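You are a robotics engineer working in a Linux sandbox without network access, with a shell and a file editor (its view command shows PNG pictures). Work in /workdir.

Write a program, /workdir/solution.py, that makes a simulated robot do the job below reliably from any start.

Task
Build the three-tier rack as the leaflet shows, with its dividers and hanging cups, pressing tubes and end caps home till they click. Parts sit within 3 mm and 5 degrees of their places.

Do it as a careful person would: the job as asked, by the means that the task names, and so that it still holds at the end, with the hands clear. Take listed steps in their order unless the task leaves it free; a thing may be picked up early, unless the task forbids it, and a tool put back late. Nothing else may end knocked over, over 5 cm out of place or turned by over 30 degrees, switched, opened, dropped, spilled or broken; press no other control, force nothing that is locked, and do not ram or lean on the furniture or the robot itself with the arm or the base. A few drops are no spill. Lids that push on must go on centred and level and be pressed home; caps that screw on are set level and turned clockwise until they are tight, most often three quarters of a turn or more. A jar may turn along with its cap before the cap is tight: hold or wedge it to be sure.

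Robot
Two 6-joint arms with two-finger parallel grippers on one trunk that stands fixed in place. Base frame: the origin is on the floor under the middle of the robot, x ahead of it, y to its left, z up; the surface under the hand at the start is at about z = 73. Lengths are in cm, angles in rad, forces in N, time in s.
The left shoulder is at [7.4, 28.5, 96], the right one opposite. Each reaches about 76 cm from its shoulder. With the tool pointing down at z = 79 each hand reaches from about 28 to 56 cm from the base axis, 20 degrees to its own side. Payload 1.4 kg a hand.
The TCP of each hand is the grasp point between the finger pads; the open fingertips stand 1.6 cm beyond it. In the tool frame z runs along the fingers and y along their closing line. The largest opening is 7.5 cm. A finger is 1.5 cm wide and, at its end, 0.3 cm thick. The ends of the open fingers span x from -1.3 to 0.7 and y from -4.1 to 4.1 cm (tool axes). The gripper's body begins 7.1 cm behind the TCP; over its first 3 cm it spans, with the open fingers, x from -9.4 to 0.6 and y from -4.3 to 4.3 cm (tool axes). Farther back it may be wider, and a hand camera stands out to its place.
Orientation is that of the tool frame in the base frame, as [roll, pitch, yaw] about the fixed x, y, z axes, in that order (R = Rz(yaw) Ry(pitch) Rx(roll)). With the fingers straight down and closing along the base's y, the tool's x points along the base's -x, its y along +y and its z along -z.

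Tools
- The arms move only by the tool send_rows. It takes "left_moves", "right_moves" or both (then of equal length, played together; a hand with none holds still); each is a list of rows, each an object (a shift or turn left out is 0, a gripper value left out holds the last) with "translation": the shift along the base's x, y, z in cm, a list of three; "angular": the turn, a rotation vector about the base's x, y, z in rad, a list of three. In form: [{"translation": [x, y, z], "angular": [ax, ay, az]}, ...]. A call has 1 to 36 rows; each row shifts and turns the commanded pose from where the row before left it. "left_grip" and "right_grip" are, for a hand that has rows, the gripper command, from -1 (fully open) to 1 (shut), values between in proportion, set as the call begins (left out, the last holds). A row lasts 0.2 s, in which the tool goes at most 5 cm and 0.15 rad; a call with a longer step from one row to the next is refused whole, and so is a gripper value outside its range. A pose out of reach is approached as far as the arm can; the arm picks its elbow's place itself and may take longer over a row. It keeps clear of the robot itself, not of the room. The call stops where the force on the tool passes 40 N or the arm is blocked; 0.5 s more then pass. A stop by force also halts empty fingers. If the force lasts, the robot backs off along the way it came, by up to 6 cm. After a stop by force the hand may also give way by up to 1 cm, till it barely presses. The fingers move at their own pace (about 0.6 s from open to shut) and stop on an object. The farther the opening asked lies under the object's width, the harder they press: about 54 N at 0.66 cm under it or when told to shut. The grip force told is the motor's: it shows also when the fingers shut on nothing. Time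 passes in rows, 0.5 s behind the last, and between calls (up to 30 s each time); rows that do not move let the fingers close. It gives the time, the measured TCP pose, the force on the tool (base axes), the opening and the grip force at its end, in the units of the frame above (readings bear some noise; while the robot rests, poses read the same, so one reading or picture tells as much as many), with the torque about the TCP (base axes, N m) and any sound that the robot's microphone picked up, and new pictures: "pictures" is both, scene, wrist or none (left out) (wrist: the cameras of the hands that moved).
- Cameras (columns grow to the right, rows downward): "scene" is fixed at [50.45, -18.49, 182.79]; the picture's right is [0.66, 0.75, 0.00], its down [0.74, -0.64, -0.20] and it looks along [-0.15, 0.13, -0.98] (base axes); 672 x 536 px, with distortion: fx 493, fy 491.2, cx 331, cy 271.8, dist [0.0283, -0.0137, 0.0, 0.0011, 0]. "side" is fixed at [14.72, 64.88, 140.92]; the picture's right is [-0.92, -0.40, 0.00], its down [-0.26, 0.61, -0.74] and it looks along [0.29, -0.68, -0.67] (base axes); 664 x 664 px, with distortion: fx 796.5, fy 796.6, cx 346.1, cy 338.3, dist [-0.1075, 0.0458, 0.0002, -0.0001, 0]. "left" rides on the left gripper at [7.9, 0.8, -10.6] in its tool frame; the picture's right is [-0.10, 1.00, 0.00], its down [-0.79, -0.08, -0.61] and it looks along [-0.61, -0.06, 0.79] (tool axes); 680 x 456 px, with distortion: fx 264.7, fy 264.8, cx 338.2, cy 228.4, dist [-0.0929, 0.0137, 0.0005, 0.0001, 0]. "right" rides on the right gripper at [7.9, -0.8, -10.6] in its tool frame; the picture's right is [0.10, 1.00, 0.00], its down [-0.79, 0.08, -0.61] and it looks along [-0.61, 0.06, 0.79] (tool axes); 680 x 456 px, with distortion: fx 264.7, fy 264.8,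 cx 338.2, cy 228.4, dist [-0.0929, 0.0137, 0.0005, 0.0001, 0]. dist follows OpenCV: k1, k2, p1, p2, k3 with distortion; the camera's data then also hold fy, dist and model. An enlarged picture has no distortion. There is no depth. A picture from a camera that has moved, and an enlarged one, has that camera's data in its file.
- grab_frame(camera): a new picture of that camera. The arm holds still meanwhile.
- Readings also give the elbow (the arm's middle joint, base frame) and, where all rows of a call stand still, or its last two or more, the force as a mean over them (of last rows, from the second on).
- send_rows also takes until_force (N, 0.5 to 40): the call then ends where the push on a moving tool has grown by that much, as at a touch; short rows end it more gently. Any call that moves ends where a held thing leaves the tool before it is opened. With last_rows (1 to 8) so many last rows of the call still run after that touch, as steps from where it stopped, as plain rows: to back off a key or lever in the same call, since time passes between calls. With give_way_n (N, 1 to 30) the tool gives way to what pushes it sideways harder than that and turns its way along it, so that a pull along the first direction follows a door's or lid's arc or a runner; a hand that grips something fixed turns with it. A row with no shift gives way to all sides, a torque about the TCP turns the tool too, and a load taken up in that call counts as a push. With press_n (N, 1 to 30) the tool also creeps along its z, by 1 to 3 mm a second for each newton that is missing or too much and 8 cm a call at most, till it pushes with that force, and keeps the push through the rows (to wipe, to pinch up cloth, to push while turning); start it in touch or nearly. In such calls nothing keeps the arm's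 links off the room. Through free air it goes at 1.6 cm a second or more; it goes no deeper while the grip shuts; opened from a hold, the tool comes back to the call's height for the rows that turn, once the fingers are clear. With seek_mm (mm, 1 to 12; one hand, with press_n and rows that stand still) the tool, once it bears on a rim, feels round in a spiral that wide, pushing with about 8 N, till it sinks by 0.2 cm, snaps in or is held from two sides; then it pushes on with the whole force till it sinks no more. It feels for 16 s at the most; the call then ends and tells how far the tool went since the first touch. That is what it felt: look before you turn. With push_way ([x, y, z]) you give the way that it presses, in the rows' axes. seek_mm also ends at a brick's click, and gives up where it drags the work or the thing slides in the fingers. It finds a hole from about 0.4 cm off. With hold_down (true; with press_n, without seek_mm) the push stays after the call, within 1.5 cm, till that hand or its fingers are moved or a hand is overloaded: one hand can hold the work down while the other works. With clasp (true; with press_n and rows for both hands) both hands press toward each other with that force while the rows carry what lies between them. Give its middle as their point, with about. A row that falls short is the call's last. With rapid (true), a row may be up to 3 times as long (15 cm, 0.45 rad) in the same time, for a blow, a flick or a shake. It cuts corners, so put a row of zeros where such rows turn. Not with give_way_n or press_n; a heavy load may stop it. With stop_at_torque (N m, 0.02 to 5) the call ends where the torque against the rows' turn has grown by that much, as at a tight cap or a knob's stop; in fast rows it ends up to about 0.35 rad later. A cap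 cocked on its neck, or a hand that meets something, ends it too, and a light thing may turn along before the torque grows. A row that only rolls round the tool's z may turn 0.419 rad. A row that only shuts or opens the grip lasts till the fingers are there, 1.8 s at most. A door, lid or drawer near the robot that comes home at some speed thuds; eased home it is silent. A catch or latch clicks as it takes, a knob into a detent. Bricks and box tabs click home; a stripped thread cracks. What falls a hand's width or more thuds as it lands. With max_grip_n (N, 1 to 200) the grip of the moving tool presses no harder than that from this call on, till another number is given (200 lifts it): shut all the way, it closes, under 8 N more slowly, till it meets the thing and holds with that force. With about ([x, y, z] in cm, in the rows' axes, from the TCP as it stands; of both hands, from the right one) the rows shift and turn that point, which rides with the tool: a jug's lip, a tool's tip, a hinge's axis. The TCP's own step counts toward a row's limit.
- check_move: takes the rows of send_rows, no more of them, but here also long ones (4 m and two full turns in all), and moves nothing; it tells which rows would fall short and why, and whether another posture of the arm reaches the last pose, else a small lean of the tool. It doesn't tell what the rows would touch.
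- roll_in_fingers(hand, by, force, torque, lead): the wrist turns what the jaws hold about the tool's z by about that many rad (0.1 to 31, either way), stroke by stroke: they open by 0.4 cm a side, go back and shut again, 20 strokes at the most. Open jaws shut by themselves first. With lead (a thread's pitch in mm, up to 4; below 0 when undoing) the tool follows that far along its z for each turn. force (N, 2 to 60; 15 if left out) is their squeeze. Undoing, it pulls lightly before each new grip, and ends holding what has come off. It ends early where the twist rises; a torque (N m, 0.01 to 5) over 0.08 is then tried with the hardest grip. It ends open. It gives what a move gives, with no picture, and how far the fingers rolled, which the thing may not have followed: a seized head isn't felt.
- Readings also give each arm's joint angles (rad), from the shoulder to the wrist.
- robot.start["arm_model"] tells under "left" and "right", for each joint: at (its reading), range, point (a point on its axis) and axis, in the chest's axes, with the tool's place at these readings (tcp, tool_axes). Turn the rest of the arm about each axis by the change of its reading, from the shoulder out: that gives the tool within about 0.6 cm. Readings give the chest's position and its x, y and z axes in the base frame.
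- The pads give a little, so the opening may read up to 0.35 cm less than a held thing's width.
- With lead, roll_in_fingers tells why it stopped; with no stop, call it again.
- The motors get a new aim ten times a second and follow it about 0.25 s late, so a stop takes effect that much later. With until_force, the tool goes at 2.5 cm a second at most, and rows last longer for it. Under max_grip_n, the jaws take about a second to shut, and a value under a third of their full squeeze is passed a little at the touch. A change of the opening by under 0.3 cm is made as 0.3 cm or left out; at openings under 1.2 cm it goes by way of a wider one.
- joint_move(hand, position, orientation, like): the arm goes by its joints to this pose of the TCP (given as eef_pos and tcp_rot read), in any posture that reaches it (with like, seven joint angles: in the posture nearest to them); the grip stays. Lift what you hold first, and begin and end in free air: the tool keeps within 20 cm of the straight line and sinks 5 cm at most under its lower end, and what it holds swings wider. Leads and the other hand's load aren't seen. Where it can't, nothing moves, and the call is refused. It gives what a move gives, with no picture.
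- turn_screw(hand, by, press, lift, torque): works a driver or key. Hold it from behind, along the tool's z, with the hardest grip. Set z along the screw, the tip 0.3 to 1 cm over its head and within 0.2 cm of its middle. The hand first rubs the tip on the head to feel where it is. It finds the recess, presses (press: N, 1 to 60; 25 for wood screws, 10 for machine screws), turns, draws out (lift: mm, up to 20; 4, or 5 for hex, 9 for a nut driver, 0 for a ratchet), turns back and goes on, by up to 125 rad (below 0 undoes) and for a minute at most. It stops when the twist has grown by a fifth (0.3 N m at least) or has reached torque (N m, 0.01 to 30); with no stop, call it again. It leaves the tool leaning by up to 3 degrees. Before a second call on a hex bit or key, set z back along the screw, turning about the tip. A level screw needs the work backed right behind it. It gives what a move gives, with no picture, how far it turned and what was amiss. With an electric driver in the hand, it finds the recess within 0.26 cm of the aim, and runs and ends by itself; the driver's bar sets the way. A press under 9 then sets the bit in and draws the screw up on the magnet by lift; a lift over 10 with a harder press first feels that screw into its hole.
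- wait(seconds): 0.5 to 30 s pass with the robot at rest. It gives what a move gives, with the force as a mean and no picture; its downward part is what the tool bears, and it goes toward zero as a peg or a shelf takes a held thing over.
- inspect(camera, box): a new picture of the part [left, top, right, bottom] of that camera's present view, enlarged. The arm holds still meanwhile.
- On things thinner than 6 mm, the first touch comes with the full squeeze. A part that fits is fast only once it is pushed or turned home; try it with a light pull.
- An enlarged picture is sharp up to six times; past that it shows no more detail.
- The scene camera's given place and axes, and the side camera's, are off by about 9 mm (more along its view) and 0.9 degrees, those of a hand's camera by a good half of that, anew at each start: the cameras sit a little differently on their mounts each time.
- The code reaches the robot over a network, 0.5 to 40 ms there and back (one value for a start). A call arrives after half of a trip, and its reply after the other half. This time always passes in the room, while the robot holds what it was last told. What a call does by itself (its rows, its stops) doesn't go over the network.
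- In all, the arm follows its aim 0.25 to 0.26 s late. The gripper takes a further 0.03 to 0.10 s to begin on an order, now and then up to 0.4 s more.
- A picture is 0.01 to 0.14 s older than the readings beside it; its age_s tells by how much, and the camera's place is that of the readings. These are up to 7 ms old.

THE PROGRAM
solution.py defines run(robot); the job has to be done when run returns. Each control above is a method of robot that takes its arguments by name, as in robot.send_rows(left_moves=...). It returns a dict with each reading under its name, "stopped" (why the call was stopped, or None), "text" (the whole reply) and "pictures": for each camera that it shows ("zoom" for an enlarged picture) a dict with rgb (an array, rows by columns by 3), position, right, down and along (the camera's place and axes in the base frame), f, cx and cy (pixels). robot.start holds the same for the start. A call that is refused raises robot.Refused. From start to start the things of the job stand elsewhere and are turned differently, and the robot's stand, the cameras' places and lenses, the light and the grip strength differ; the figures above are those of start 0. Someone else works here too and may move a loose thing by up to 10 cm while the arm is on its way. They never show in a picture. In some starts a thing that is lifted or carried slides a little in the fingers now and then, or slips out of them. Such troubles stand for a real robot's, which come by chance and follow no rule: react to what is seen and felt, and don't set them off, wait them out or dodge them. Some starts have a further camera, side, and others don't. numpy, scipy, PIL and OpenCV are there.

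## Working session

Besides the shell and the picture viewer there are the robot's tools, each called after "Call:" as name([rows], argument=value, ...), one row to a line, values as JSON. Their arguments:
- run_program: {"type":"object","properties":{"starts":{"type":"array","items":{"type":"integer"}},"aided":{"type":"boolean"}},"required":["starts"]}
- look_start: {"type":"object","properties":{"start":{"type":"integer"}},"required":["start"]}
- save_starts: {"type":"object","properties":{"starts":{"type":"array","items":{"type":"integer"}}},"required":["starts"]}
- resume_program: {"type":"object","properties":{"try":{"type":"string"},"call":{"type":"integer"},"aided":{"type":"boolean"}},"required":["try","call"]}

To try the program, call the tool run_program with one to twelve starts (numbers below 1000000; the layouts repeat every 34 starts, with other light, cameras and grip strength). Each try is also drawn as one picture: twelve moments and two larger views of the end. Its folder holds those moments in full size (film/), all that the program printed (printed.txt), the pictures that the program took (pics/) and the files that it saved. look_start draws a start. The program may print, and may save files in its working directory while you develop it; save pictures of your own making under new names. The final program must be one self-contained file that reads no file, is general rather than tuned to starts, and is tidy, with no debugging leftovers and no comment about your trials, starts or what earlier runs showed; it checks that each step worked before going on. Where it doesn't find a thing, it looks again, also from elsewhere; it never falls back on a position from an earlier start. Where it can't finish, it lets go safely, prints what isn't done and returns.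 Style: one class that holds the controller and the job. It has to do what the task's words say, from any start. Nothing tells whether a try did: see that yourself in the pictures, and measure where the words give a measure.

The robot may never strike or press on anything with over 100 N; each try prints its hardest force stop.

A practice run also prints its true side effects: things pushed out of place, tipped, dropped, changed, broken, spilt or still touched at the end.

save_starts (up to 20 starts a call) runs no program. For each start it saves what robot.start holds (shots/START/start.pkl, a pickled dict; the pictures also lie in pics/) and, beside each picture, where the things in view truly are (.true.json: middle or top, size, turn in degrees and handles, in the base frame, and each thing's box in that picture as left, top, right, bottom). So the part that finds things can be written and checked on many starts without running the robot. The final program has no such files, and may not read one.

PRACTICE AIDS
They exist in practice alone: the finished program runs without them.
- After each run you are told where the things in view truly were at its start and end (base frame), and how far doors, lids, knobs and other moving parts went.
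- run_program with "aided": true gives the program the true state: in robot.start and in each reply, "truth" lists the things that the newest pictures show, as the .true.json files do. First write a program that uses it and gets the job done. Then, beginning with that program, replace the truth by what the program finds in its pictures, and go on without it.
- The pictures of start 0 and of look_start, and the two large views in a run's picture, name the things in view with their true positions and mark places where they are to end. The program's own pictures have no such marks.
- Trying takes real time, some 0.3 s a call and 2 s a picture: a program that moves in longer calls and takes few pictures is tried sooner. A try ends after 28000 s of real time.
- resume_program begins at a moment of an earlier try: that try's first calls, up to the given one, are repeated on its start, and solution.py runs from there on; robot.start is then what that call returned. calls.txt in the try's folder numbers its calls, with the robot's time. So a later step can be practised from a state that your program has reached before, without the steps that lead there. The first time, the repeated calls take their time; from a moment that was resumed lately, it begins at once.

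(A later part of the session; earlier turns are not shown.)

View /tmp/s309.png

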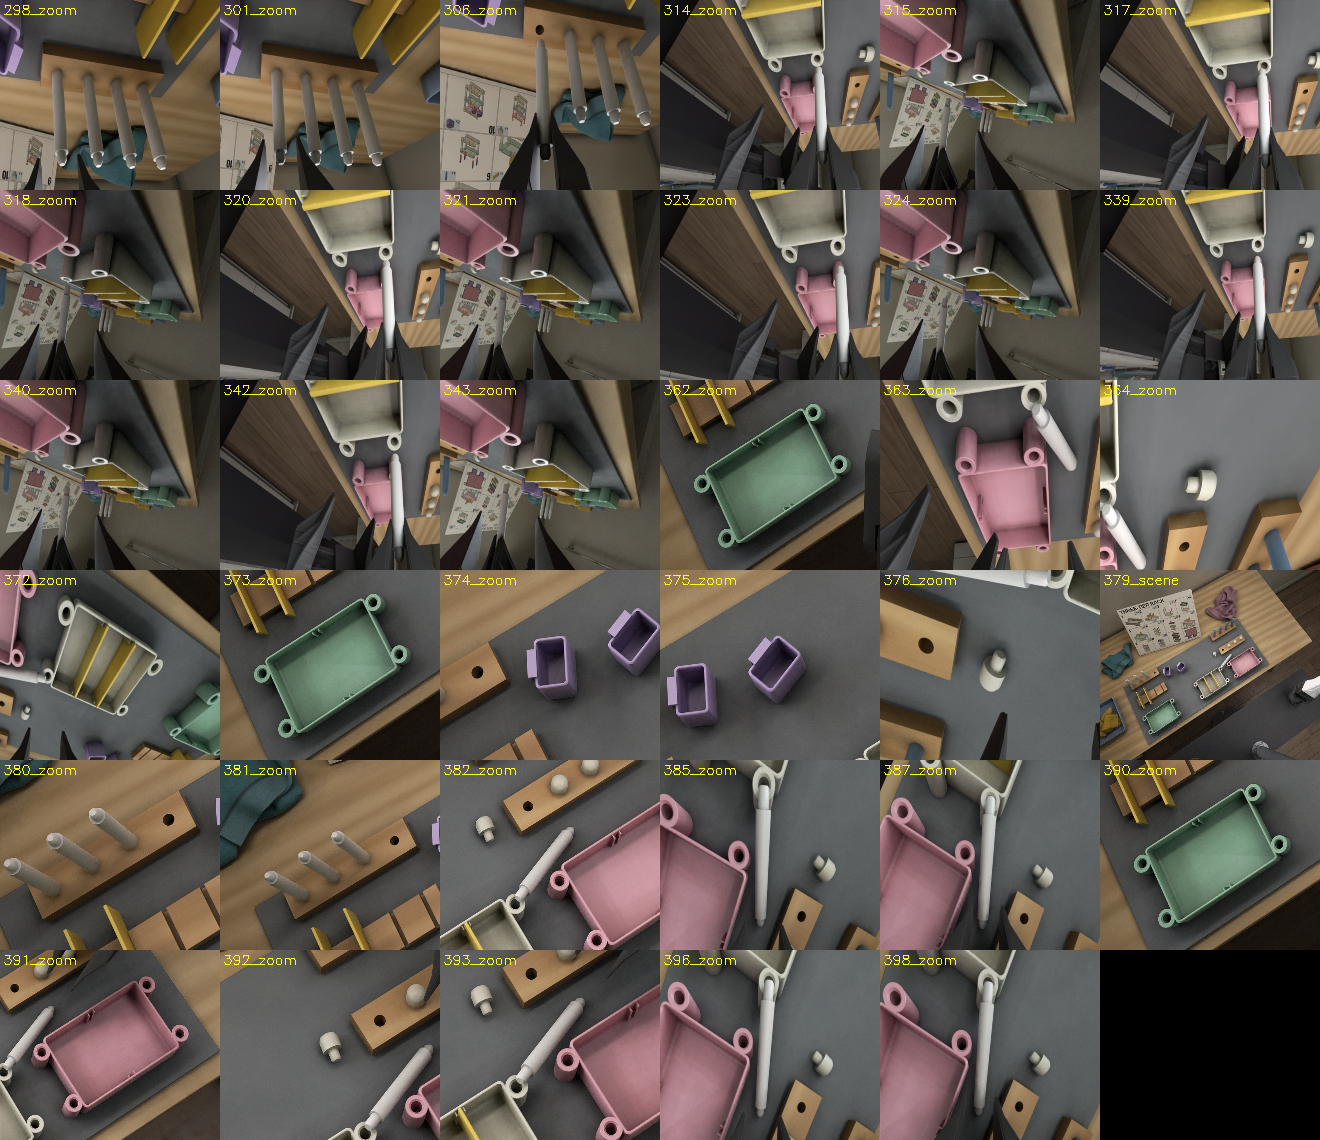

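```bash
cd /workdir; for d in runs/040_* runs/041_* runs/042_*; do echo -n "${d##*start}:[$(awk '$4=="grab_frame" && $2>60 {printf "%d ",$2}' $d/calls.txt)] "; done; echo
```

```text
286:[] 287:[] 288:[] 289:[] 290:[] 291:[] 292:[] 293:[] 294:[] 295:[963 ] 296:[] 297:[] 298:[] 299:[] 300:[978 ] 301:[64 69 75 ] 302:[94 ] 303:[] 304:[90 111 ] 305:[446 ] 306:[] 307:[] 308:[] 309:[151 420 ] 310:[] 311:[] 312:[63 ] 313:[] 314:[] 315:[] 316:[] 317:[] 318:[] 319:[] 
```

```bash
cd /workdir; python3 - <<'P'
import cv2,glob,numpy as np,re
ims=[]
for s in (295,300,301,302,304,305,312):
    d=glob.glob(f'/workdir/runs/04[012]_start{s}')[0]
    fs=sorted(glob.glob(d+'/pics/*_scene.png'),key=lambda f:int(re.findall(r'/(\d+)_',f)[-1]))
    print(s,[f.split('/')[-1] for f in fs],[l.split()[1] for l in open(d+'/calls.txt') if 'grab' in l])
    im=cv2.imread(fs[-1]); im=cv2.resize(im,(500,400)); cv2.putText(im,f'{s} '+fs[-1].split('/')[-1][:-4],(3,18),0,.6,(0,255,255),1); ims.append(im)
while len(ims)%3: ims.append(ims[0]*0)
cv2.imwrite('/tmp/re.png',np.vstack([np.hstack(ims[i:i+3]) for i in range(0,len(ims),3)]))
P
```

```text
295 ['000_scene.png', '009_scene.png', '010_scene.png', '724_scene.png'] ['0.2', '0.3', '10.5', '10.6', '963.1']
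300 ['000_scene.png', '008_scene.png', '009_scene.png', '760_scene.png'] ['0.2', '0.3', '9.1', '9.2', '978.9']
301 ['000_scene.png', '008_scene.png', '009_scene.png', '047_scene.png'] ['0.2', '0.3', '11.3', '11.4', '47.2', '53.5', '58.3', '64.0', '69.5', '75.6']
302 ['000_scene.png', '008_scene.png', '009_scene.png', '093_scene.png'] ['0.2', '0.4', '9.6', '9.7', '94.9']
304 ['000_scene.png', '008_scene.png', '009_scene.png', '093_scene.png', '120_scene.png'] ['0.2', '0.3', '7.9', '7.9', '90.2', '111.4']
305 ['000_scene.png', '008_scene.png', '009_scene.png', '394_scene.png'] ['0.2', '0.3', '7.9', '8.0', '446.5']
312 ['000_scene.png', '008_scene.png', '009_scene.png', '060_scene.png'] ['0.2', '0.3', '10.1', '10.2', '63.4']
```

View /tmp/re.png

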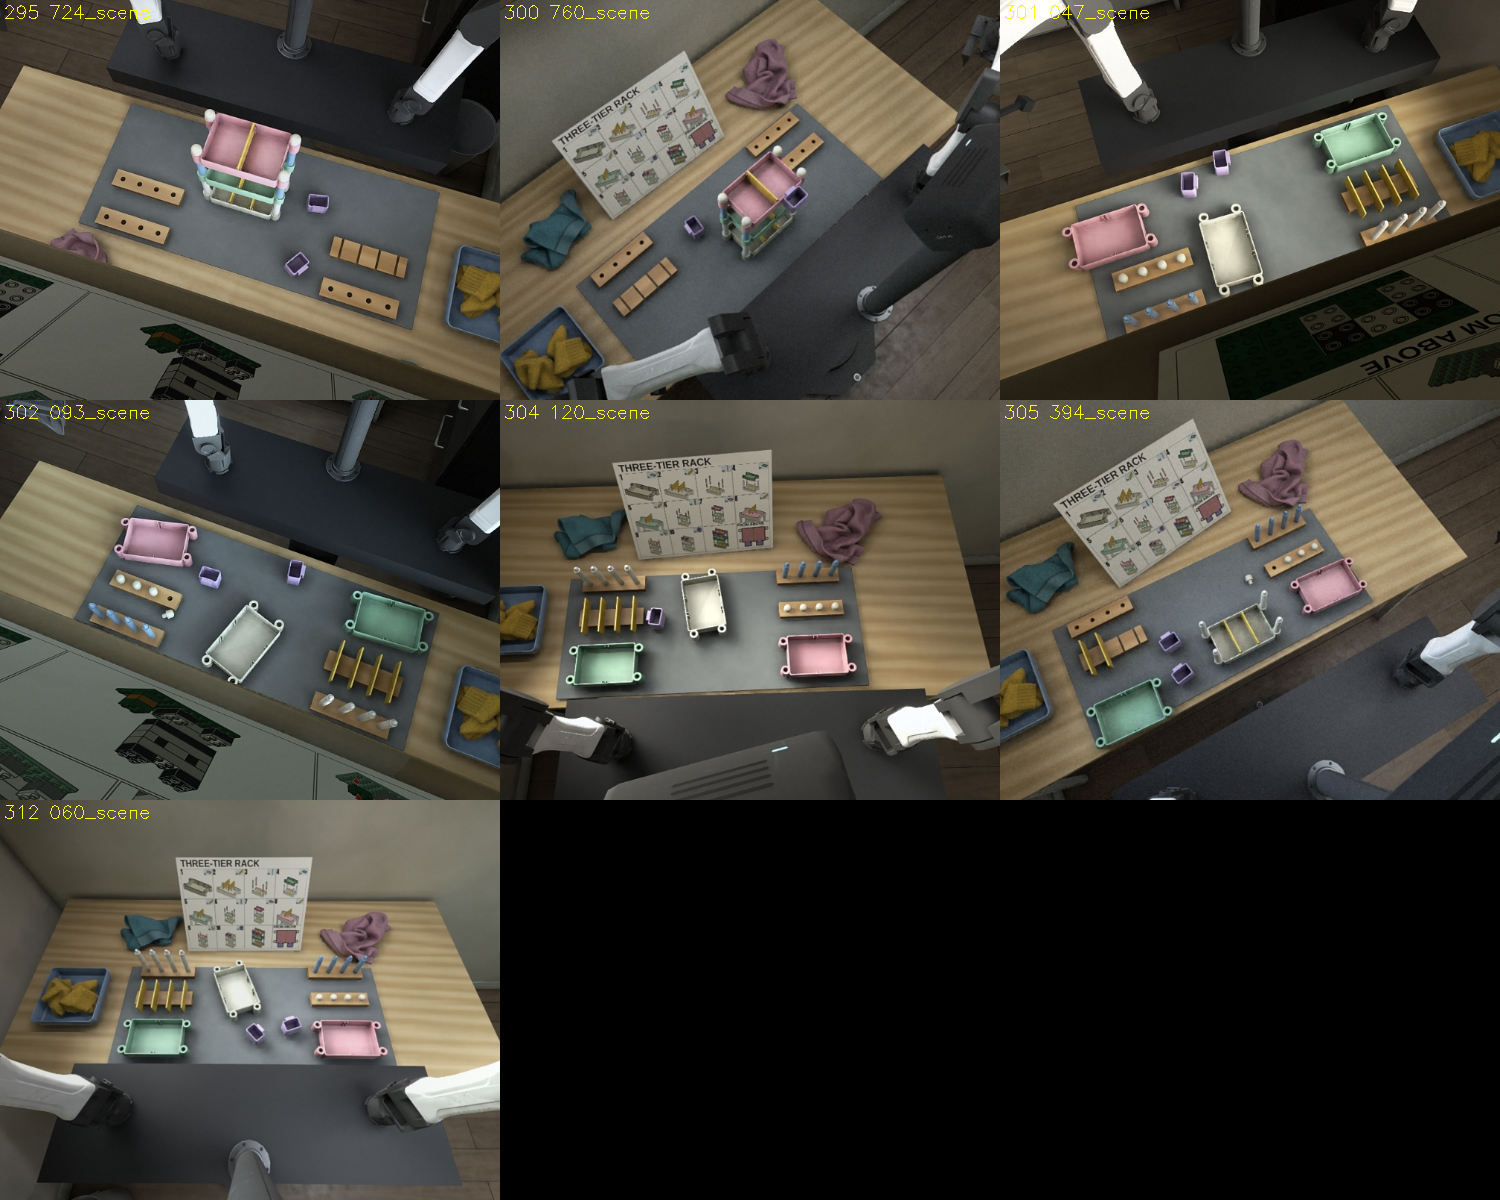

